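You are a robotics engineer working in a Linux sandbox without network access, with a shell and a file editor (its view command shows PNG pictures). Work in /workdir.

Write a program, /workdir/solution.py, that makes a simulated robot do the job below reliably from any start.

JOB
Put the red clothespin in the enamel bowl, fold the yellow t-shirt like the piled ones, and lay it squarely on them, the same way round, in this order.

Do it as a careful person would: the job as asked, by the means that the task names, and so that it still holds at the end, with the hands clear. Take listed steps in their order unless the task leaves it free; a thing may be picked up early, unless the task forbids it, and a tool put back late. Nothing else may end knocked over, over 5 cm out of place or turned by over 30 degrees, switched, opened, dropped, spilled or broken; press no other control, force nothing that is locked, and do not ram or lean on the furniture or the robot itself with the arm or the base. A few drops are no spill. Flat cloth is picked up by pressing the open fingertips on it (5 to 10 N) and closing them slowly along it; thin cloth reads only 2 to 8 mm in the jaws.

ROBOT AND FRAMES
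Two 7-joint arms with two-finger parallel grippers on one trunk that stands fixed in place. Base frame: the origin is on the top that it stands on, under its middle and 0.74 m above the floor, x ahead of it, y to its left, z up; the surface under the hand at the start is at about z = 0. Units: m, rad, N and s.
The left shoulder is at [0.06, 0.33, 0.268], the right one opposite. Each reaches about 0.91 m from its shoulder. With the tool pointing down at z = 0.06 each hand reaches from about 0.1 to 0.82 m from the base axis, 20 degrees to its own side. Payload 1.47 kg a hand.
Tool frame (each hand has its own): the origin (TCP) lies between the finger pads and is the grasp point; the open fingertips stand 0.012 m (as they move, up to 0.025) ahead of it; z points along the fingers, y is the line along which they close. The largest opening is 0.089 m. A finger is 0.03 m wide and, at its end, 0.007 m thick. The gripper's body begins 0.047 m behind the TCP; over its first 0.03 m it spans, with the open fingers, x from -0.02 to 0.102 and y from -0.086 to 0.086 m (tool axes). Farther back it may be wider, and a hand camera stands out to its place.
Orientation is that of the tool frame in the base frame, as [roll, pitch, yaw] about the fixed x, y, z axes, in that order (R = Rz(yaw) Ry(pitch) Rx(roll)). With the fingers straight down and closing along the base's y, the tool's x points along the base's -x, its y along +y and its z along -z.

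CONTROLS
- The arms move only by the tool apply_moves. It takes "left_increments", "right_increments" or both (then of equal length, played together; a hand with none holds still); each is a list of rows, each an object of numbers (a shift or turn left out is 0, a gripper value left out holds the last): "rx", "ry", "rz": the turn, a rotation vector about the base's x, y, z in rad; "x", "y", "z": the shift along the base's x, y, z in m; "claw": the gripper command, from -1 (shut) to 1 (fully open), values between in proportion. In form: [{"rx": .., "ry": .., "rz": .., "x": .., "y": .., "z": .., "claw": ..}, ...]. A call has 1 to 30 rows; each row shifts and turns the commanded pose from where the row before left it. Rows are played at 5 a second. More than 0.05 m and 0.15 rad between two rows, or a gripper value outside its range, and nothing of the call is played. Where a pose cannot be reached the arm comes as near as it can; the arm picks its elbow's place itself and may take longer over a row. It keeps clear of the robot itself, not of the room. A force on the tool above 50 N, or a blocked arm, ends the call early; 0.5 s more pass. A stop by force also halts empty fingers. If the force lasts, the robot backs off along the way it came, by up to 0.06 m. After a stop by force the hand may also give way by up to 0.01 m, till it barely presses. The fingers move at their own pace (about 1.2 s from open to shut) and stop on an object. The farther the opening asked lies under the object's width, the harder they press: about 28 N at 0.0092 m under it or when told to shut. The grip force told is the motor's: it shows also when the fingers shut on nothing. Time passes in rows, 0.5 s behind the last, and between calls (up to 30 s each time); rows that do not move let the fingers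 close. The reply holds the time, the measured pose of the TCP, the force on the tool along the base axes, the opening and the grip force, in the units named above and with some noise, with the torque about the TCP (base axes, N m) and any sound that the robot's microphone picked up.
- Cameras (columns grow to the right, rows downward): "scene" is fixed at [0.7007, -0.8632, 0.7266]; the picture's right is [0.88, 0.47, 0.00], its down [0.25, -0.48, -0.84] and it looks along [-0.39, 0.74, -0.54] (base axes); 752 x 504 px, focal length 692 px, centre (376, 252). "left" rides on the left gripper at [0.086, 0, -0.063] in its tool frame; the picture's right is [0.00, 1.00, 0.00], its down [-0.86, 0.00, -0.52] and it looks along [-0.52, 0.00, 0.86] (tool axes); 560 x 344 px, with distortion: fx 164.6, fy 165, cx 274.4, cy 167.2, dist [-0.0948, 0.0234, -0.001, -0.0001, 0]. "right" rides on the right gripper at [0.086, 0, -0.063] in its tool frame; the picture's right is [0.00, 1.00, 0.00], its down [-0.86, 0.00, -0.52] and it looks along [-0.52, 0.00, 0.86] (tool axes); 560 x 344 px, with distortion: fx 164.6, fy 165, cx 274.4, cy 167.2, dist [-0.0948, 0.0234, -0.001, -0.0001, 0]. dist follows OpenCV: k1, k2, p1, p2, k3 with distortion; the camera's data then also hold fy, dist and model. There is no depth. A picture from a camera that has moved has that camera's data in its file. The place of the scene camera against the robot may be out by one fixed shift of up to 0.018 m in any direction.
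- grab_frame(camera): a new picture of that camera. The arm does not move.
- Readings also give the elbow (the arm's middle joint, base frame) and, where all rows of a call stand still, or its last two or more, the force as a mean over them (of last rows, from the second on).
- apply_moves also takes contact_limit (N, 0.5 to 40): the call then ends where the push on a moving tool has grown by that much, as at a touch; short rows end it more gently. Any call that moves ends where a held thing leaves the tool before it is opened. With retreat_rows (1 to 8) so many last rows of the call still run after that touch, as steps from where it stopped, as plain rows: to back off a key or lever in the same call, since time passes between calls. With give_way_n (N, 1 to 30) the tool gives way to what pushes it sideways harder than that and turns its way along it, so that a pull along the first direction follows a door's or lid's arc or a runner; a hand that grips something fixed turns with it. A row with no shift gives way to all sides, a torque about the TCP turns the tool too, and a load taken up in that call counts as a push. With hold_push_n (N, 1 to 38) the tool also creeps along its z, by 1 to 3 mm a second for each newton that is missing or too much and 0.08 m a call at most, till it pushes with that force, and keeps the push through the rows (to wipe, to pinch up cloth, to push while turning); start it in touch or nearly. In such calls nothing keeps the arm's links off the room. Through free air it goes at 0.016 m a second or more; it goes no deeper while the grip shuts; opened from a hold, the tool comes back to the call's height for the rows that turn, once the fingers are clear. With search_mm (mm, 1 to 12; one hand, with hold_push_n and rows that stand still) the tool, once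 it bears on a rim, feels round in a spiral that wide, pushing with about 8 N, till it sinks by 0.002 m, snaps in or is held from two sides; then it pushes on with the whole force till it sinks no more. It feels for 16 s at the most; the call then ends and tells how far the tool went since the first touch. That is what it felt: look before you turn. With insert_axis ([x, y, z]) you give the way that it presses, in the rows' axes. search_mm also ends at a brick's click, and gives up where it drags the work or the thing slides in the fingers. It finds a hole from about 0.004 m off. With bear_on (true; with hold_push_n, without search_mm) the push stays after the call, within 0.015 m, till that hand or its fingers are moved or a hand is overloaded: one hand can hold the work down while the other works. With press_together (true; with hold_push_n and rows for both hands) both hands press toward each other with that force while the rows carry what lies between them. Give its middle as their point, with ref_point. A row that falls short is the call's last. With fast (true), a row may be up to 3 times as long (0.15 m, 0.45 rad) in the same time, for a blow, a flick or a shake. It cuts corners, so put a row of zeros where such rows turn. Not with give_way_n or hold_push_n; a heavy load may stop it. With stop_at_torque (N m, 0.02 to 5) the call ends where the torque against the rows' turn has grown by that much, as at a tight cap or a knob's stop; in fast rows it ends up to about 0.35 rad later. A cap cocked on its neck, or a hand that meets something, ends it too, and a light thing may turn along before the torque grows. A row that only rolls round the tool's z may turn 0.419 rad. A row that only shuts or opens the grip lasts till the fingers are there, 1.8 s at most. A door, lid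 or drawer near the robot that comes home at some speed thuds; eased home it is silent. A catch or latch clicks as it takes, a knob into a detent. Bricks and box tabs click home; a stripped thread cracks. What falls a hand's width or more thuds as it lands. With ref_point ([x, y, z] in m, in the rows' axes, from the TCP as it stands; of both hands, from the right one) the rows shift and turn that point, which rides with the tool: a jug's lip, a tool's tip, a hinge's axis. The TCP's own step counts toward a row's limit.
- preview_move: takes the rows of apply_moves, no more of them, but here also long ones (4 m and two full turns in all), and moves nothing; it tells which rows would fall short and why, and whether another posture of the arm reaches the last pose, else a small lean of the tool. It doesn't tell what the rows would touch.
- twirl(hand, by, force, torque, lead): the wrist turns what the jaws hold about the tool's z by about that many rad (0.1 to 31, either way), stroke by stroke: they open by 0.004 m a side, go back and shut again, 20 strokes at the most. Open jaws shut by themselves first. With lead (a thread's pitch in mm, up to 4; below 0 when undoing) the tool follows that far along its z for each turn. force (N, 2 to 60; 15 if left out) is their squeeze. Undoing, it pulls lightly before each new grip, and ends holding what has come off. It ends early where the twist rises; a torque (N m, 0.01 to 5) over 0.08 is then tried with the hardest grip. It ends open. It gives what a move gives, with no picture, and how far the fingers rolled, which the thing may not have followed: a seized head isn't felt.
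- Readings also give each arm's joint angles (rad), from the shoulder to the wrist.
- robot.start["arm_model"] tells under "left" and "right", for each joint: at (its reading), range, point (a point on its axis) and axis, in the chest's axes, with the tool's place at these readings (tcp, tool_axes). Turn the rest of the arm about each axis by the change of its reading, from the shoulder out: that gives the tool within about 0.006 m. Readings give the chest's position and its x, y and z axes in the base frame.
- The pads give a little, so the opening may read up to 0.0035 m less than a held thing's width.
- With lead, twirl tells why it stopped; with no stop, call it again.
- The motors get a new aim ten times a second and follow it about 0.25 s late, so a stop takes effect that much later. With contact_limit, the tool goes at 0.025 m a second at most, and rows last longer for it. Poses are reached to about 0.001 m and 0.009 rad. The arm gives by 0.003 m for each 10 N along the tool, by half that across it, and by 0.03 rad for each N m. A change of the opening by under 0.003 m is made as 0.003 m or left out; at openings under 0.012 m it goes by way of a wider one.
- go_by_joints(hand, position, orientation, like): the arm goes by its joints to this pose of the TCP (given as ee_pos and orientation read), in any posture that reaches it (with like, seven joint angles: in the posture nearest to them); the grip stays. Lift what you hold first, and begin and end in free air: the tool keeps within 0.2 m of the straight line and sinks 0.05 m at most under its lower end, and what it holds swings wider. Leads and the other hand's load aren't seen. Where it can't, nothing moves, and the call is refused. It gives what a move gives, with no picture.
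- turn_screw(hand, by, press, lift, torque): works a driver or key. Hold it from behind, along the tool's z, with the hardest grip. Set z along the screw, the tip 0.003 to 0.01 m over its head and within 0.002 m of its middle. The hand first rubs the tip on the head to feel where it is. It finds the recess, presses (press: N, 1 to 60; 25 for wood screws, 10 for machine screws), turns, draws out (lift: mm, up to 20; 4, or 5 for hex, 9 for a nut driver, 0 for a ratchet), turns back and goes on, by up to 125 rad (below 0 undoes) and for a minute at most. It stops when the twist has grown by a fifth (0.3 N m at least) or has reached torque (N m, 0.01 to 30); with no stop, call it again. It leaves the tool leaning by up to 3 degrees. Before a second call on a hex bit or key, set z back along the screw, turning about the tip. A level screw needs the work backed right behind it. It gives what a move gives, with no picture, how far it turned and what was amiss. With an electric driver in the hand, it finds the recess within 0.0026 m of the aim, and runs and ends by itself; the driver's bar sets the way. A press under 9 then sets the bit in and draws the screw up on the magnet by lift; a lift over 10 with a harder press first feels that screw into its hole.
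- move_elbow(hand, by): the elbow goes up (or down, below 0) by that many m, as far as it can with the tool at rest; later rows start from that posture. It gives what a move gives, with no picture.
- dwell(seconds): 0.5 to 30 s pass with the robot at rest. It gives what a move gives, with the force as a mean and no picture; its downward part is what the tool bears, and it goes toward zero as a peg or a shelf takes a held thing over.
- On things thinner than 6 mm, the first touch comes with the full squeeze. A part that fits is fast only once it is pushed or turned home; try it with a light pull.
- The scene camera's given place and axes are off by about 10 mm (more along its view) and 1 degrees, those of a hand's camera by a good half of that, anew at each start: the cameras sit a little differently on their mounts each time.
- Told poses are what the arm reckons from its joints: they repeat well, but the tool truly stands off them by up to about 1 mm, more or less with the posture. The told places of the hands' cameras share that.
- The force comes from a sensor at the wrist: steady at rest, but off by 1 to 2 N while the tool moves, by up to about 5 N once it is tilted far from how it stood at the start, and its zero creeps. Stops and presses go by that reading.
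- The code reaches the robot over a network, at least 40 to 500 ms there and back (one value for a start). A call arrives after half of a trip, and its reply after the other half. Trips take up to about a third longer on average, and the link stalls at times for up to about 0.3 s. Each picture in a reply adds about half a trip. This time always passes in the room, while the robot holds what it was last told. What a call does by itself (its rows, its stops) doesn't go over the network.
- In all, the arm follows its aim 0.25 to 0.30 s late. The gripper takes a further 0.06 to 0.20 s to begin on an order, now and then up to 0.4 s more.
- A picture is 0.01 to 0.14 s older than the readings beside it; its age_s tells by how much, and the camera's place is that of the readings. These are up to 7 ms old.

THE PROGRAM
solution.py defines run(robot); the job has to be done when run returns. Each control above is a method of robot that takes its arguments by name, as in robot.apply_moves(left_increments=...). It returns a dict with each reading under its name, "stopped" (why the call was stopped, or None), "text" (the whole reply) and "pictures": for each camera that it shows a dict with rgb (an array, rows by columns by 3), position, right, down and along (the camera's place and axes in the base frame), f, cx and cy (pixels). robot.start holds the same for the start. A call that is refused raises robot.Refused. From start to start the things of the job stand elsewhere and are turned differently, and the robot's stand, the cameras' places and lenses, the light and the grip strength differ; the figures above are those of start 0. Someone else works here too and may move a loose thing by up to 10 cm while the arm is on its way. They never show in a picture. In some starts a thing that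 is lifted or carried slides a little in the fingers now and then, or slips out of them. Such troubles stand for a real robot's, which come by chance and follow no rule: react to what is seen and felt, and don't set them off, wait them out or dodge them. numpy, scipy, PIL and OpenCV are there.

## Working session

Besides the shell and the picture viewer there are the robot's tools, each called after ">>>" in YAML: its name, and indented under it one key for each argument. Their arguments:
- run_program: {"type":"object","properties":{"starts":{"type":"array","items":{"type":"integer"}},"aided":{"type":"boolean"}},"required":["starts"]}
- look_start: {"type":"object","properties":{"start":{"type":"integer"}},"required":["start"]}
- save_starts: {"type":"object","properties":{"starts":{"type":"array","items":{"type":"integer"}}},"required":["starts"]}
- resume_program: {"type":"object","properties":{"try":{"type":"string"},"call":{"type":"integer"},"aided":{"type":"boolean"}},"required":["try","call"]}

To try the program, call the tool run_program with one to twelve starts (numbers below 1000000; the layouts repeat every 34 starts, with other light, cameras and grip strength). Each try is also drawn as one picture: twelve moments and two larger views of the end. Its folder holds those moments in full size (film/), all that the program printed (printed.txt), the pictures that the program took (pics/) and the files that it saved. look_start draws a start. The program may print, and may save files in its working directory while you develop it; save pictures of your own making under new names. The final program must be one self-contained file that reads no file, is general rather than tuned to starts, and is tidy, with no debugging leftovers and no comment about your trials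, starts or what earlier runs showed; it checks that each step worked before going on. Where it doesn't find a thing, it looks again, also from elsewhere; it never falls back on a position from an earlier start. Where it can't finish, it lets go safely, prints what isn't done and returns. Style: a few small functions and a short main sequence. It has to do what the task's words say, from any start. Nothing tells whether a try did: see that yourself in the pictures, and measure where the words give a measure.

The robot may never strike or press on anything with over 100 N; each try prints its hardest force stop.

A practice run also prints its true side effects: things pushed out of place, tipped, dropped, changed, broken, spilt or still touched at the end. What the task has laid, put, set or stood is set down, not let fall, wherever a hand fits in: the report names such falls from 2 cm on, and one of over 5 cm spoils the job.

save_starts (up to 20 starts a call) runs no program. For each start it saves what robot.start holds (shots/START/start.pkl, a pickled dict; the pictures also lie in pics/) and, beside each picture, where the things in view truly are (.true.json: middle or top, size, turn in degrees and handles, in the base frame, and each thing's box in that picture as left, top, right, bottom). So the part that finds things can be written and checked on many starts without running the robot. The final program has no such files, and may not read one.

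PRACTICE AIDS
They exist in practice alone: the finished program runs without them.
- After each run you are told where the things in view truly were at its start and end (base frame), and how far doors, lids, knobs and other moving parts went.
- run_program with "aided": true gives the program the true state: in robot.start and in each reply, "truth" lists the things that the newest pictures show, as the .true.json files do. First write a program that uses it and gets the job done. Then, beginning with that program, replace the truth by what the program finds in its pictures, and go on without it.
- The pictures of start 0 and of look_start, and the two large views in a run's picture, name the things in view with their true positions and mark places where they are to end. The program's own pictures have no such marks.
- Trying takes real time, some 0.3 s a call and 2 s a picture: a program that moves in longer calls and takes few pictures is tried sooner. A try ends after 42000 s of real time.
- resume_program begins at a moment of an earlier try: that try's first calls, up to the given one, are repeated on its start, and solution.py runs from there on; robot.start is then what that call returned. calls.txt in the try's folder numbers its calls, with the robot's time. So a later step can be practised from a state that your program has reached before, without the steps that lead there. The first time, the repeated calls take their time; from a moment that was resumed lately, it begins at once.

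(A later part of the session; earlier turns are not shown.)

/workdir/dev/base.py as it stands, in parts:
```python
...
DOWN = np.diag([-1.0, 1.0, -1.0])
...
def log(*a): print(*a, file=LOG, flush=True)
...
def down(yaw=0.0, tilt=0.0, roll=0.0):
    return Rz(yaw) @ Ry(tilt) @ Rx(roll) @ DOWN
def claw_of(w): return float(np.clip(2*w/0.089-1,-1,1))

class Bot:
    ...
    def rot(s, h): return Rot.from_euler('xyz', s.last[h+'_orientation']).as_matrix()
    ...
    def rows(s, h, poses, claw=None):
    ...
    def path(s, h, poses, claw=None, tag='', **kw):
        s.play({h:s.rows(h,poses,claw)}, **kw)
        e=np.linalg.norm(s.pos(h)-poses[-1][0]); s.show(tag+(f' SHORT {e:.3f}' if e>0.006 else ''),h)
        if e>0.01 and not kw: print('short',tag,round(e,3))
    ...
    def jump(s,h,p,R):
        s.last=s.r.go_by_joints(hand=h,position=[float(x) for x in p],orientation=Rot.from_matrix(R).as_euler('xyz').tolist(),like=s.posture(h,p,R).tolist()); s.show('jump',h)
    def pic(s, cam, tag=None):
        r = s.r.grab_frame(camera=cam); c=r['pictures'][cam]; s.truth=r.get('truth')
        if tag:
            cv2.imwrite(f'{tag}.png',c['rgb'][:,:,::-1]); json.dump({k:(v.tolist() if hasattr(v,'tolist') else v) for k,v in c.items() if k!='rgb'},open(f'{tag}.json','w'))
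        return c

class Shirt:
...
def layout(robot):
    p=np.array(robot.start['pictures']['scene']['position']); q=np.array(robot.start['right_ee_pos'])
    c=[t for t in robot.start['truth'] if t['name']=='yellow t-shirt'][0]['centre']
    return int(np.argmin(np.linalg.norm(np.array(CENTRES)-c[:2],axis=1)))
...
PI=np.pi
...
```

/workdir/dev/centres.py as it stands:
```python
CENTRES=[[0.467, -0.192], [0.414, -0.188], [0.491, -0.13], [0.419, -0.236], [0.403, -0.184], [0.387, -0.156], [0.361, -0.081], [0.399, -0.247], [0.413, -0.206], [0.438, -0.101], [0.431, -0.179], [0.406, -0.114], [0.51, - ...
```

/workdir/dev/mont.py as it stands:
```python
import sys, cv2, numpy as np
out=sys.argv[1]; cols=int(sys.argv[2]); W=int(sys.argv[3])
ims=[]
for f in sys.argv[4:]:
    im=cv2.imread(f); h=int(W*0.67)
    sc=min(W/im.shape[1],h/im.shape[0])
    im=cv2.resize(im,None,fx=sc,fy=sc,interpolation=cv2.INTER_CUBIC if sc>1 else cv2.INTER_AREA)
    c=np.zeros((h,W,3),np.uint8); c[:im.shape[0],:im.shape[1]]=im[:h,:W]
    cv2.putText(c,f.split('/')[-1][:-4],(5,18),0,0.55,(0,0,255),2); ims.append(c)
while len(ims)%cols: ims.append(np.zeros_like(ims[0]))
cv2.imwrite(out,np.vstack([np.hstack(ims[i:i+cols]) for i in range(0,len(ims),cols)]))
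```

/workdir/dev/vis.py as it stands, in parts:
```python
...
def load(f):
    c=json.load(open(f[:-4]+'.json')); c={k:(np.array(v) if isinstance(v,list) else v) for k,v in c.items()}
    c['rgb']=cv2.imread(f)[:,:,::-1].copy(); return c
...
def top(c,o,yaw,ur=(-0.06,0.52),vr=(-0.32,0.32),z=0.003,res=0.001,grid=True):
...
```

View /workdir/view/b.png

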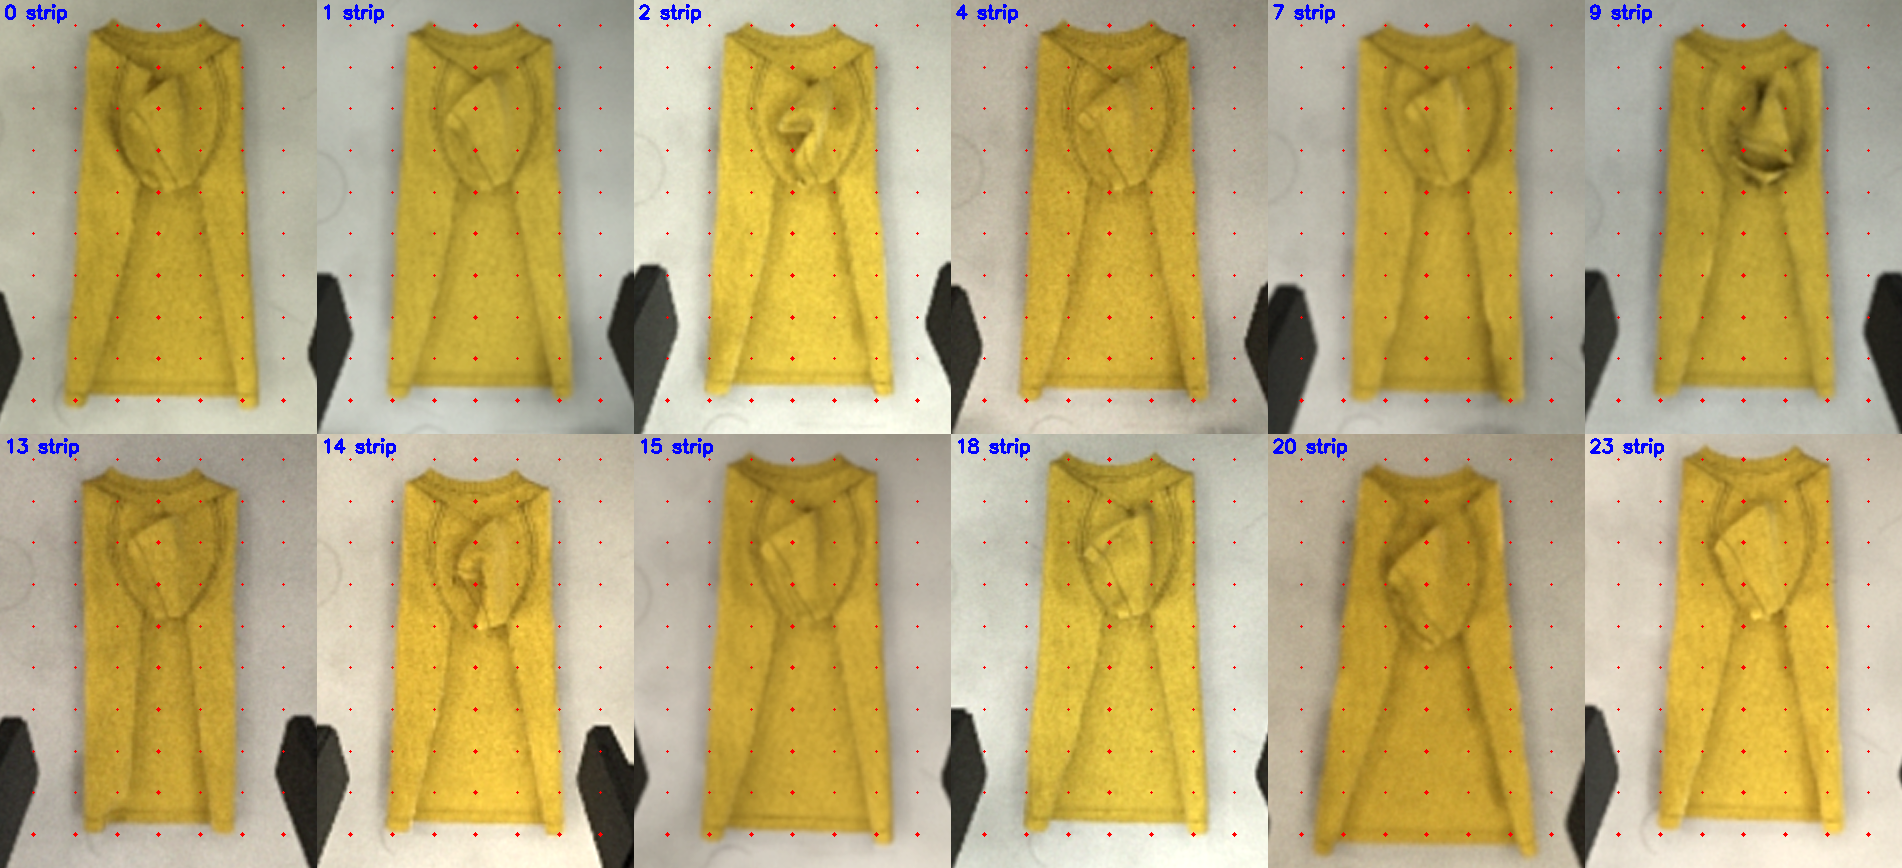

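View /workdir/view/a.png

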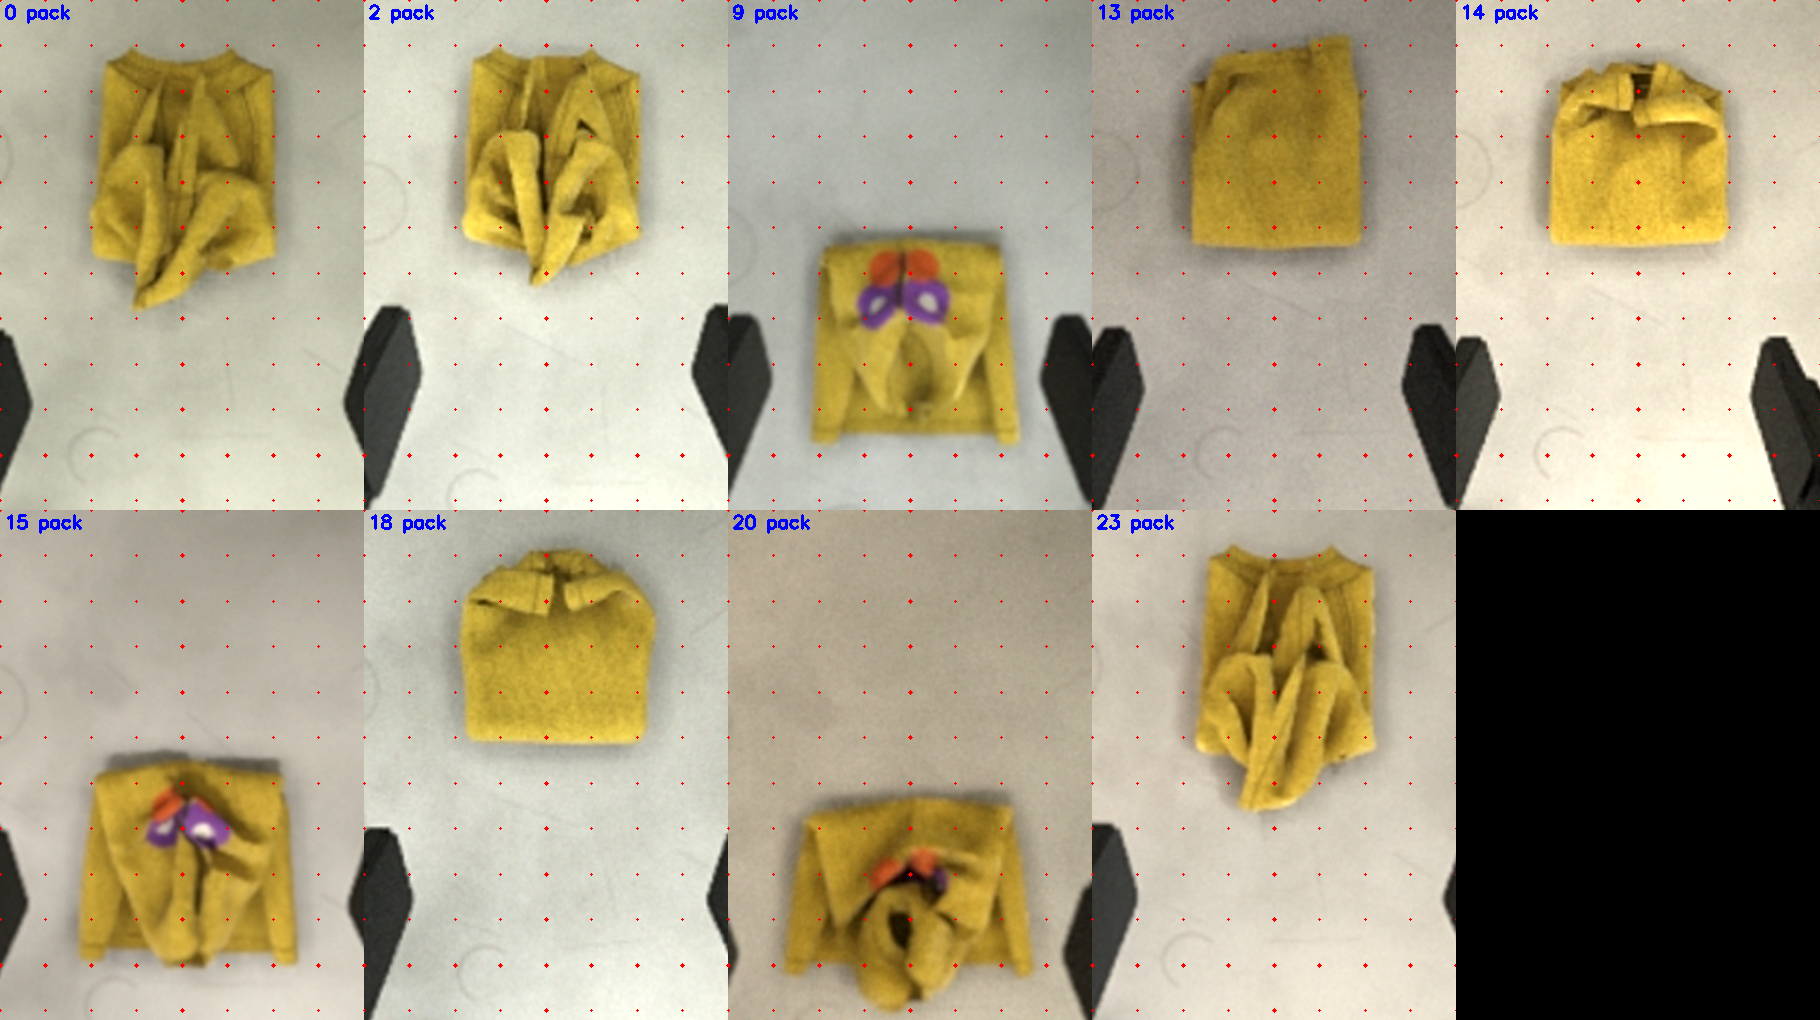

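```bash
cd /workdir; python3 dev/mont.py view/a.png 5 380 $(for s in 7 4; do for t in lift_l carry_s lay_s over_s end; do echo runs/008_start$s/$t.png; done; done) $(for s in 13 14 18; do for t in half_l grip2 lift_l over_r end; do echo runs/008_start$s/$t.png; done; done)
```

```text
(no output)
```

View /workdir/view/a.png

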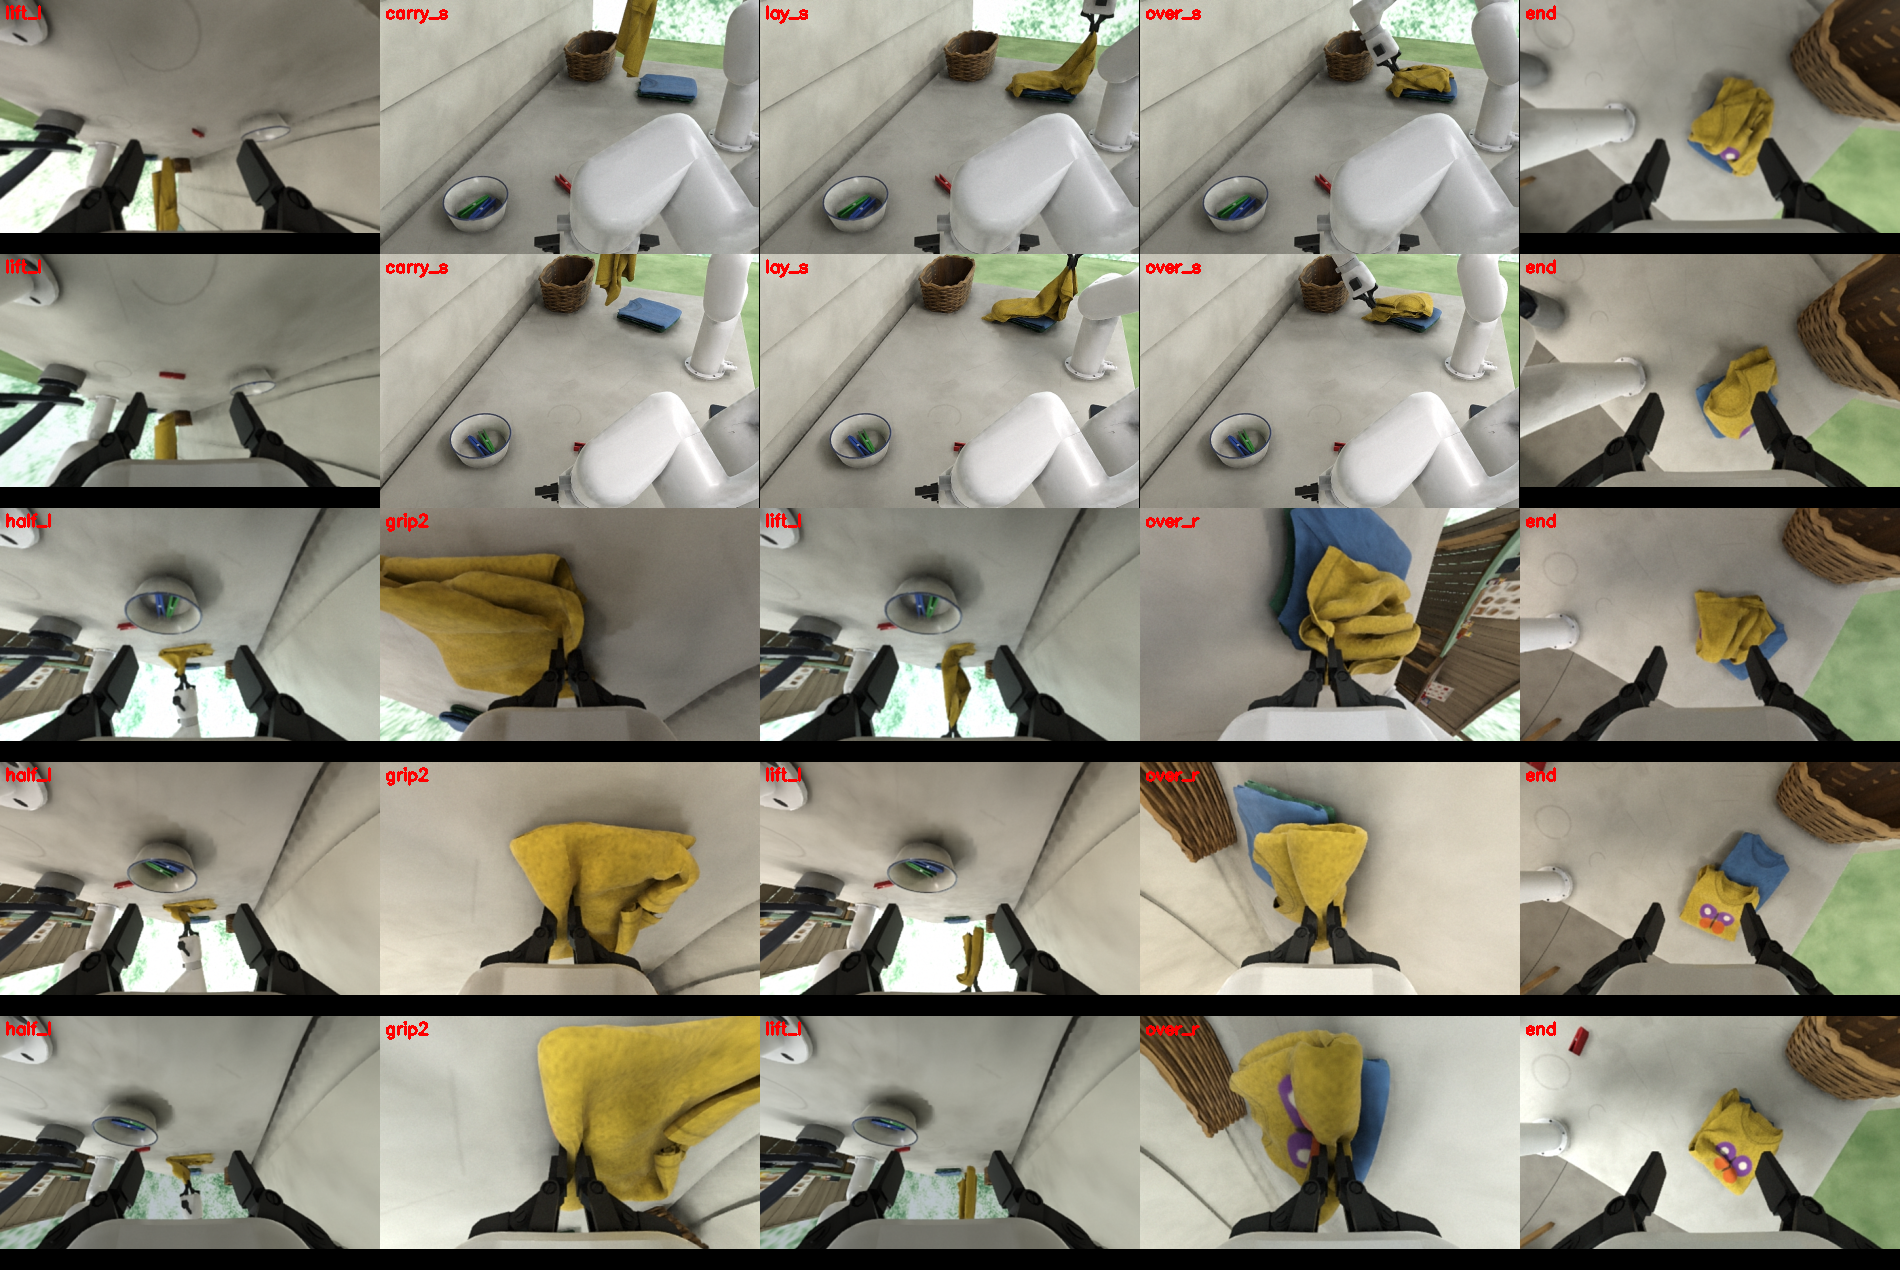

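```bash
cd /workdir; python3 - <<'E'
import sys; sys.path.insert(0,'dev')
from vis import *
ims=[]
for s in (14,18):
    o,y=json.load(open(f'runs/008_start{s}/pile.json'))
    ims.append(top(load(f'runs/008_start{s}/end.png'),o,y,ur=(-0.17,0.19),vr=(-0.16,0.16),z=0.045,res=0.0007))
    im=cv2.imread(f'runs/008_start{s}/lift_r.png'); 
    ims.append(cv2.resize(im[:,110:450],(458,ims[0].shape[0])))
cv2.imwrite('view/a.png',np.hstack(ims))
E
tail -12 runs/008_start14/log.txt | cut -c1-150; tail -8 runs/008_start18/log.txt | cut -c1-150
```

```text
[50.9 1684] release R p=[0.6117, -0.0206, 0.1625] f=[-0.2, -0.2, -0.4] gap=0.0453 g=0.1 q=[ 0.5  1.1  0.2  0.5 -0.2  1.8 -1.8] 
[54.9 1715] jump R p=[0.4397, -0.1965, 0.3002] f=[0.2, -0.2, 0.0] gap=0.0453 g=0.0 q=[ 0.2 -0.6 -0.   2.5  0.4  0.8 -0.8] 
rect [ 0.329 -0.     0.198  0.192  0.   ]
turn -3.141592653589793
[59.5 1732] jump R p=[0.482, -0.1504, 0.1453] f=[0.0, -0.1, -0.1] gap=0.0888 g=0.1 q=[ 0.4  0.  -0.1  2.3  0.1  0.7 -2. ] 
[61.0 1755] down R p=[0.4822, -0.1511, 0.037] f=[0.3, 0.0, 0.3] gap=0.0849 g=0.1 q=[ 0.4  0.3 -0.   2.4  0.1  0.4 -2.1] 
[66.6 2100] pinch R p=[0.485, -0.149, 0.0329] f=[1.7, 1.3, 7.4] gap=0.0108 g=27.9 q=[ 0.4  0.3 -0.   2.4  0.1  0.4 -2.1] 
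[69.2 2277] lift SHORT 0.007 R p=[0.5616, -0.0621, 0.3186] f=[0.2, 0.0, -1.1] gap=0.0103 g=26.8 q=[ 0.5  0.3  0.   1.3 -0.   1.5 -1.9] 
[75.9 2645] carry R p=[0.7286, -0.4111, 0.3261] f=[0.5, -0.3, -0.4] gap=0.0097 g=24.8 q=[ 0.1  0.7 -0.5  0.9  0.4  1.5  0.5] 
[80.0 2838] lay R p=[0.5956, -0.5603, 0.0758] f=[-0.2, -0.5, 0.2] gap=0.0097 g=24.3 q=[-0.3  0.6 -0.4  1.8  1.   1.  -0.5] 
[83.0 2955] release R p=[0.5797, -0.5763, 0.1873] f=[0.0, 0.2, -0.6] gap=0.0497 g=0.0 q=[-0.2  0.4 -0.5  1.8  0.9  1.2 -0.4] 
[86.0 2975] jump R p=[0.5746, -0.4767, 0.2502] f=[0.0, -0.3, -0.3] gap=0.0497 g=0.0 q=[-0.5  0.3 -0.   1.7  0.5  1.3 -1.9] 
[57.2 1727] jump R p=[0.4945, -0.1802, 0.1443] f=[0.2, -0.2, 0.1] gap=0.0888 g=0.1 q=[ 0.3 -0.  -0.   2.4  0.1  0.6 -2.1] 
[58.8 1759] down R p=[0.4931, -0.1805, 0.0366] f=[0.2, -0.2, 0.5] gap=0.0396 g=0.2 q=[ 0.3  0.2  0.   2.4  0.2  0.3 -2.2] 
[62.9 2081] pinch R p=[0.4973, -0.1787, 0.0326] f=[1.3, 1.9, 7.9] gap=0.0081 g=20.3 q=[ 0.3  0.3  0.   2.4  0.3  0.3 -2.2] 
[65.6 2253] lift SHORT 0.007 R p=[0.5846, -0.0991, 0.3194] f=[0.0, -0.1, -0.4] gap=0.0072 g=18.4 q=[ 0.4  0.4 -0.   1.3  0.   1.5 -1.9] 
[71.8 2559] carry R p=[0.7479, -0.4192, 0.3244] f=[0.2, 0.0, -0.4] gap=0.0068 g=17.8 q=[ 0.2  0.7 -0.6  0.9  0.4  1.4  0.7] 
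[75.9 2772] lay R p=[0.5748, -0.5323, 0.0775] f=[-0.3, 0.2, 4.0] gap=0.0068 g=17.7 q=[-0.1  0.4 -0.4  2.1  1.2  0.7 -0.4] 
[78.5 2885] release R p=[0.554, -0.5428, 0.1877] f=[0.2, 0.0, -0.1] gap=0.0497 g=0.0 q=[-0.1  0.2 -0.5  2.1  0.9  0.8 -0.1] 
[81.7 2896] jump R p=[0.5711, -0.4646, 0.2499] f=[-0.4, -0.2, -0.1] gap=0.0501 g=0.0 q=[-0.5  0.2 -0.   1.7  0.5  1.3 -1.9] 
```

View /workdir/view/a.png

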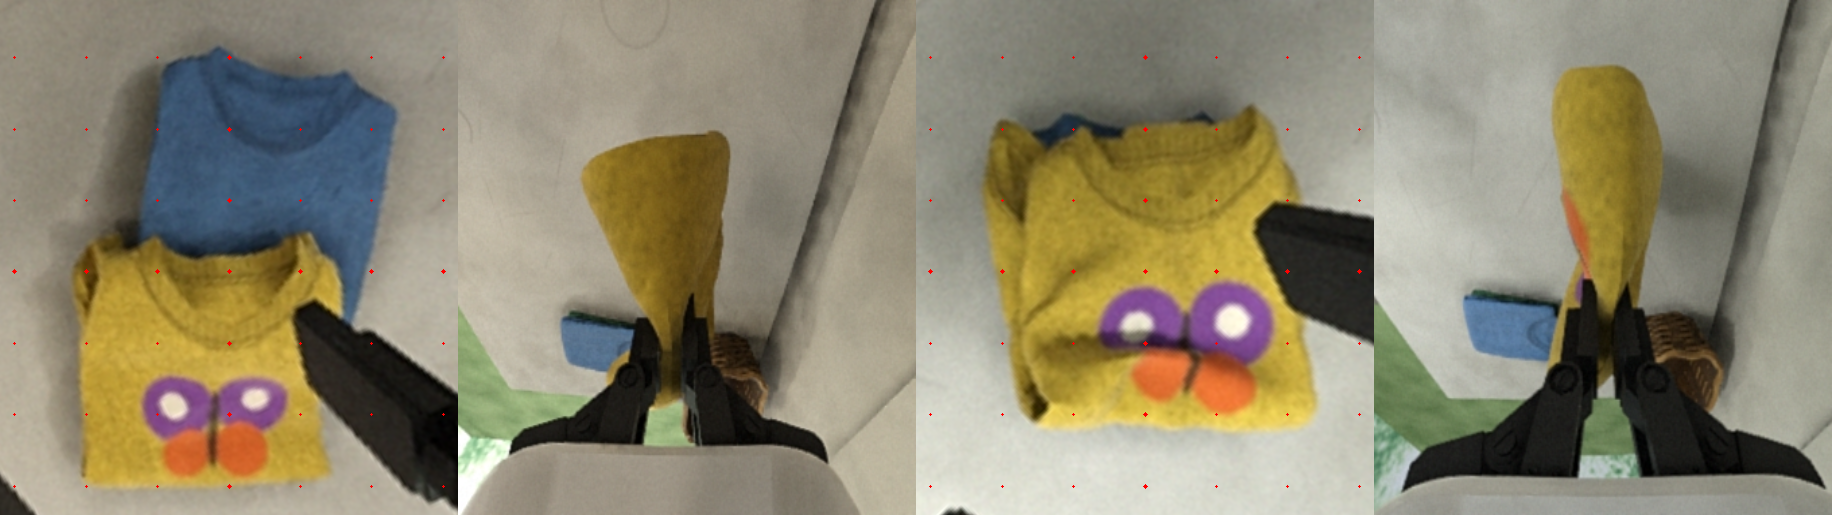

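```bash
cd /workdir
cat > dev/e6.py <<'E'
def run(robot):
    b = Bot(robot); S = Shirt(robot.start['truth']); k=layout(robot)
    def view(p,R,tag): b.jump('right',p,R); b.pic('right',tag)
    b.pic('right','v0')
    az=0.35-1.3*S.yaw
    b.jump('left',np.array([0.06+0.26*np.cos(az),0.33+0.26*np.sin(az),0.42]),down(az+PI/2))
    view(S(0.2,0,0.30),down(S.yaw-PI,0.5),'v1')
    view(S(0.25,-0.30,0.24),down(S.yaw-PI/2,0.5),'v2')
    view(S(0.25,-0.05,0.22),down(S.yaw-1.5*PI,0.5),'v3')
    if k!=1: return
    for r in (0.22,0.20,0.18,0.16,0.14,0.12):
      for psi in (-PI/2,-1.5*PI):
        az=1.0; R=down(psi); p=np.array([0.06+r*np.cos(az),-0.33+r*np.sin(az),0.06]); p0=np.array([0.06+0.3*np.cos(az),-0.33+0.3*np.sin(az),0.15])
        b.jump('right',p0,R)
        t=robot.preview_move(right_increments=b.rows('right',[(p+[0,0,0.09],R),(p,R)]))
        log(r,round(psi,1),t['text'][:400], list(t.keys()) if r==0.22 else '')
        b.path('right',[(p+[0,0,0.09],R),(p,R)],claw_of(0.04),tag='near'); log('  tilt',np.round(b.rot('right')[:,2],2))
        b.path('right',[(p0,R)],tag='back')
E
cat dev/base.py dev/kin.py dev/centres.py dev/e6.py > solution.py
```

```text
(no output)
```

>>> run_program:
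  starts: [1,26,24,22]
  aided: true

```text
start 1: the program ran to its end; ended at 115 s after 56 calls; force stops 0; side effects: none; picture: runs/009_start1/film.png
truly, at the start (base frame, m): red clothespin middle [0.185, 0.067, 0.008], turned 64.0 degrees; enamel bowl middle [0.482, 0.233, 0.025], turned -23.0 degrees; yellow t-shirt middle [0.414, -0.188, 0.002], its own corners (two of the hem, then the upper outer ends) [[0.183, -0.355, 0.002], [0.182, -0.022, 0.002], [0.529, 0.065, 0.003], [0.529, -0.44, 0.003]], the middle of its top edge [0.617, -0.188, 0.002], 100% lying open; green clothespin middle [0.477, 0.222, 0.012], turned 153.0 degrees; blue clothespin middle [0.487, 0.244, 0.012], turned -15.0 degrees
truly, at the end (base frame, m): red clothespin middle [0.185, 0.067, 0.008], turned 64.0 degrees; enamel bowl middle [0.482, 0.233, 0.025], turned -23.0 degrees; yellow t-shirt middle [0.414, -0.188, 0.002], its own corners (two of the hem, then the upper outer ends) [[0.183, -0.355, 0.002], [0.182, -0.022, 0.002], [0.529, 0.065, 0.003], [0.529, -0.44, 0.003]], the middle of its top edge [0.617, -0.188, 0.002], 100% lying open; green clothespin middle [0.477, 0.222, 0.012], turned 153.0 degrees; blue clothespin middle [0.487, 0.244, 0.012], turned -15.0 degrees
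short near 0.02
short near 0.063
short near 0.039
short near 0.089
short near 0.09
short near 0.094

start 26: the program crashed; ended at 5 s after 5 calls; force stops 0; side effects: none; picture: runs/009_start26/film.png
truly, at the start (base frame, m): red clothespin middle [0.114, 0.176, 0.008], turned -40.0 degrees; enamel bowl middle [0.315, 0.201, 0.025], turned -157.0 degrees; yellow t-shirt middle [0.419, -0.187, 0.002], its own corners (two of the hem, then the upper outer ends) [[0.443, -0.471, 0.002], [0.157, -0.3, 0.002], [0.261, 0.041, 0.003], [0.694, -0.218, 0.003]], the middle of its top edge [0.523, -0.013, 0.002], 100% lying open; blue clothespin middle [0.32, 0.189, 0.012], turned -149.0 degrees; green clothespin middle [0.31, 0.212, 0.012], turned 19.0 degrees
truly, at the end (base frame, m): red clothespin middle [0.114, 0.176, 0.008], turned -40.0 degrees; enamel bowl middle [0.315, 0.201, 0.025], turned -157.0 degrees; yellow t-shirt middle [0.419, -0.187, 0.002], its own corners (two of the hem, then the upper outer ends) [[0.443, -0.471, 0.002], [0.157, -0.3, 0.002], [0.261, 0.041, 0.003], [0.694, -0.218, 0.003]], the middle of its top edge [0.523, -0.013, 0.002], 100% lying open; blue clothespin middle [0.32, 0.189, 0.012], turned -149.0 degrees; green clothespin middle [0.31, 0.212, 0.012], turned 19.0 degrees
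Traceback (most recent call last):
  File "solution.py", line 146, in run
    view(S(0.25,-0.30,0.24),down(S.yaw-PI/2,0.5),'v2')
    ~~~~^^^^^^^^^^^^^^^^^^^^^^^^^^^^^^^^^^^^^^^^^^^^^^
  File "solution.py", line 141, in view
    def view(p,R,tag): b.jump('right',p,R); b.pic('right',tag)
                       ~~~~~~^^^^^^^^^^^^^
  File "solution.py", line 51, in jump
    s.last=s.r.go_by_joints(hand=h,position=[float(x) for x in p],orientation=Rot.from_matrix(R).as_euler('xyz').tolist(),like=s.posture(h,p,R).tolist()); s.show('jump',h)
           ~~~~~~~~~~~~~~~~^^^^^^^^^^^^^^^^^^^^^^^^^^^^^^^^^^^^^^^^^^^^^^^^^^^^^^^^^^^^^^^^^^^^^^^^^^^^^^^^^^^^^^^^^^^^^^^^^^^^^^^^^^^^^^^^^^^^^^^^^^^^^^
Refused: it found no way there; nothing moved

start 24: the program ran to its end; ended at 21 s after 8 calls; force stops 0; side effects: none; picture: runs/009_start24/film.png
truly, at the start (base frame, m): red clothespin middle [0.174, 0.26, 0.008], turned 31.0 degrees; enamel bowl middle [0.497, 0.259, 0.025], turned -62.0 degrees; yellow t-shirt middle [0.295, -0.113, 0.002], its own corners (two of the hem, then the upper outer ends) [[0.037, -0.235, 0.002], [0.097, 0.092, 0.002], [0.454, 0.114, 0.003], [0.362, -0.382, 0.003]], the middle of its top edge [0.494, -0.15, 0.002], 100% lying open; green clothespin middle [0.486, 0.253, 0.012], turned 114.0 degrees; blue clothespin middle [0.507, 0.264, 0.012], turned -54.0 degrees
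truly, at the end (base frame, m): red clothespin middle [0.174, 0.26, 0.008], turned 31.0 degrees; enamel bowl middle [0.497, 0.259, 0.025], turned -62.0 degrees; yellow t-shirt middle [0.295, -0.113, 0.002], its own corners (two of the hem, then the upper outer ends) [[0.037, -0.235, 0.002], [0.097, 0.092, 0.002], [0.454, 0.114, 0.003], [0.362, -0.382, 0.003]], the middle of its top edge [0.494, -0.15, 0.002], 100% lying open

start 22: the program ran to its end; ended at 17 s after 8 calls; force stops 0; side effects: none; picture: runs/009_start22/film.png
truly, at the start (base frame, m): red clothespin middle [0.583, 0.169, 0.008], turned -166.0 degrees; enamel bowl middle [0.343, 0.036, 0.025], turned -112.0 degrees; yellow t-shirt middle [0.384, -0.3, 0.002], its own corners (two of the hem, then the upper outer ends) [[0.153, -0.467, 0.002], [0.153, -0.134, 0.002], [0.499, -0.048, 0.003], [0.499, -0.552, 0.003]], the middle of its top edge [0.587, -0.3, 0.002], 100% lying open; blue clothespin middle [0.354, 0.032, 0.012], turned -104.0 degrees; green clothespin middle [0.332, 0.041, 0.012], turned 64.0 degrees
truly, at the end (base frame, m): red clothespin middle [0.583, 0.169, 0.008], turned -166.0 degrees; enamel bowl middle [0.343, 0.036, 0.025], turned -112.0 degrees; yellow t-shirt middle [0.384, -0.3, 0.002], its own corners (two of the hem, then the upper outer ends) [[0.153, -0.467, 0.002], [0.153, -0.134, 0.002], [0.499, -0.048, 0.003], [0.499, -0.552, 0.003]], the middle of its top edge [0.587, -0.3, 0.002], 100% lying open; folded blue t-shirt middle [0.365, -0.719, 0.031], turned -106.0 degrees; folded green t-shirt middle [0.372, -0.729, 0.01], turned -109.0 degrees; blue clothespin middle [0.354, 0.032, 0.012], turned -104.0 degrees; green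 clothespin middle [0.332, 0.041, 0.012], turned 64.0 degrees
```

```bash
cd /workdir; grep -v "jump\|back" runs/009_start1/log.txt | cut -c1-330 | sed 's/ f=\[[^]]*\] gap=[0-9.]* g=[0-9.]*//'; python3 dev/mont.py view/a.png 4 470 runs/009_start{26,24,22}/v?.png
```

```text
0.22 -1.6 every row is in reach ['stopped', 'text', 'every row is in reach', 'truth', 'pictures']
[24.8 116] near R p=[0.1785, -0.1451, 0.0605] q=[ 1.  -0.6 -0.   3.1 -0.   0.6 -0.6] 
  tilt [-0. -0. -1.]
0.22 -4.7 every row is in reach ['stopped', 'text', 'every row is in reach', 'truth', 'pictures']
[32.5 152] near R p=[0.179, -0.1457, 0.06] q=[ 1.  -0.6  0.   3.1  0.   0.6  2.6] 
  tilt [-0. -0. -1.]
0.2 -1.6 every row is in reach 
[41.0 192] near R p=[0.1685, -0.1621, 0.0599] q=[ 1.3 -0.7 -0.4  3.2 -0.4  0.7 -0.3] 
  tilt [ 0. -0. -1.]
0.2 -4.7 every row is in reach 
[49.0 229] near R p=[0.1687, -0.1612, 0.0593] q=[ 0.8 -0.7  0.4  3.2  0.4  0.7  2.3] 
  tilt [-0.  0. -1.]
0.18 -1.6 every row is in reach 
[57.7 264] near R p=[0.1564, -0.1788, 0.06] q=[ 1.6 -1.2 -1.1  3.2 -1.1  1.2  0.1] 
  tilt [-0.01  0.   -1.  ]
0.18 -4.7 right hand would fall short: row 5 (row 5: joint 4, 7 at its end (1 is at the shoulder); short by 0.02 m and 0.0 rad; another posture of the arm reaches the last pose) 
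[65.9 296] near SHORT 0.020 R p=[0.1575, -0.1775, 0.0801] q=[ 1.5 -1.1 -0.7  3.2 -0.8  1.1  3.1] 
  tilt [-0. -0. -1.]
0.16 -1.6 right hand would fall short: row 5 (row 5: joint 2, 4 at its end (1 is at the shoulder); short by 0.008 m and 0.0 rad; another posture of the arm reaches the last pose) 
[75.1 337] near SHORT 0.008 R p=[0.146, -0.1949, 0.0675] q=[ 1.8 -2.  -1.3  3.2 -1.3  2.   0.3] 
  tilt [-0. -0. -1.]
0.16 -4.7 right hand would fall short: row 4, 5 (row 4: the arm would meet the robot's body; short by 0.018 m and 0.0 rad; another posture of the arm reaches the last pose) 
[82.1 371] near SHORT 0.063 R p=[0.1461, -0.1956, 0.1229] q=[ 0.8 -1.3  0.3  3.2  0.3  1.3  2.3] 
  tilt [ 0. -0. -1.]
0.14 -1.6 right hand would fall short: row 6 (row 6: joint 2, 4 at its end (1 is at the shoulder); short by 0.039 m and 0.0 rad; another posture of the arm reaches the last pose) 
[90.9 411] near SHORT 0.039 R p=[0.1361, -0.211, 0.0985] q=[ 1.8 -2.  -1.1  3.2 -1.   2.   0.3] 
  tilt [-0. -0. -1.]
0.14 -4.7 right hand would fall short: row 4, 5, 6 (row 4: the arm would meet the robot's body; short by 0.006 m and 0.0 rad; no clear posture reaches the last pose from here; it does with the tool turned by [-0.262, 0.0, 0.0] rad about the base axes) 
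[97.8 443] near SHORT 0.089 R p=[0.1393, -0.2068, 0.1492] q=[ 1.  -1.4  0.   3.1  0.   1.4  2.6] 
  tilt [ 0.    0.01 -1.  ]
0.12 -1.6 right hand would fall short: row 4, 5, 6 (row 4: the arm would meet the robot's body; short by 0.007 m and 0.0 rad; another posture of the arm reaches the last pose) 
[105.8 476] near SHORT 0.090 R p=[0.1292, -0.2234, 0.1494] q=[ 1.  -1.6 -0.   3.1 -0.   1.6 -0.6] 
  tilt [ 0.  0. -1.]
0.12 -4.7 right hand would fall short: row 4, 5, 6 (row 4: the arm would meet the robot's body; short by 0.027 m and 0.0 rad; no clear posture reaches the last pose from here; it does with the tool turned by [-0.524, 0.0, 0.0] rad about the base axes) 
[113.8 496] near SHORT 0.094 R p=[0.1397, -0.2064, 0.1503] q=[ 1.  -1.4  0.   3.1  0.   1.4  2.6] 
  tilt [-0. -0. -1.]
```

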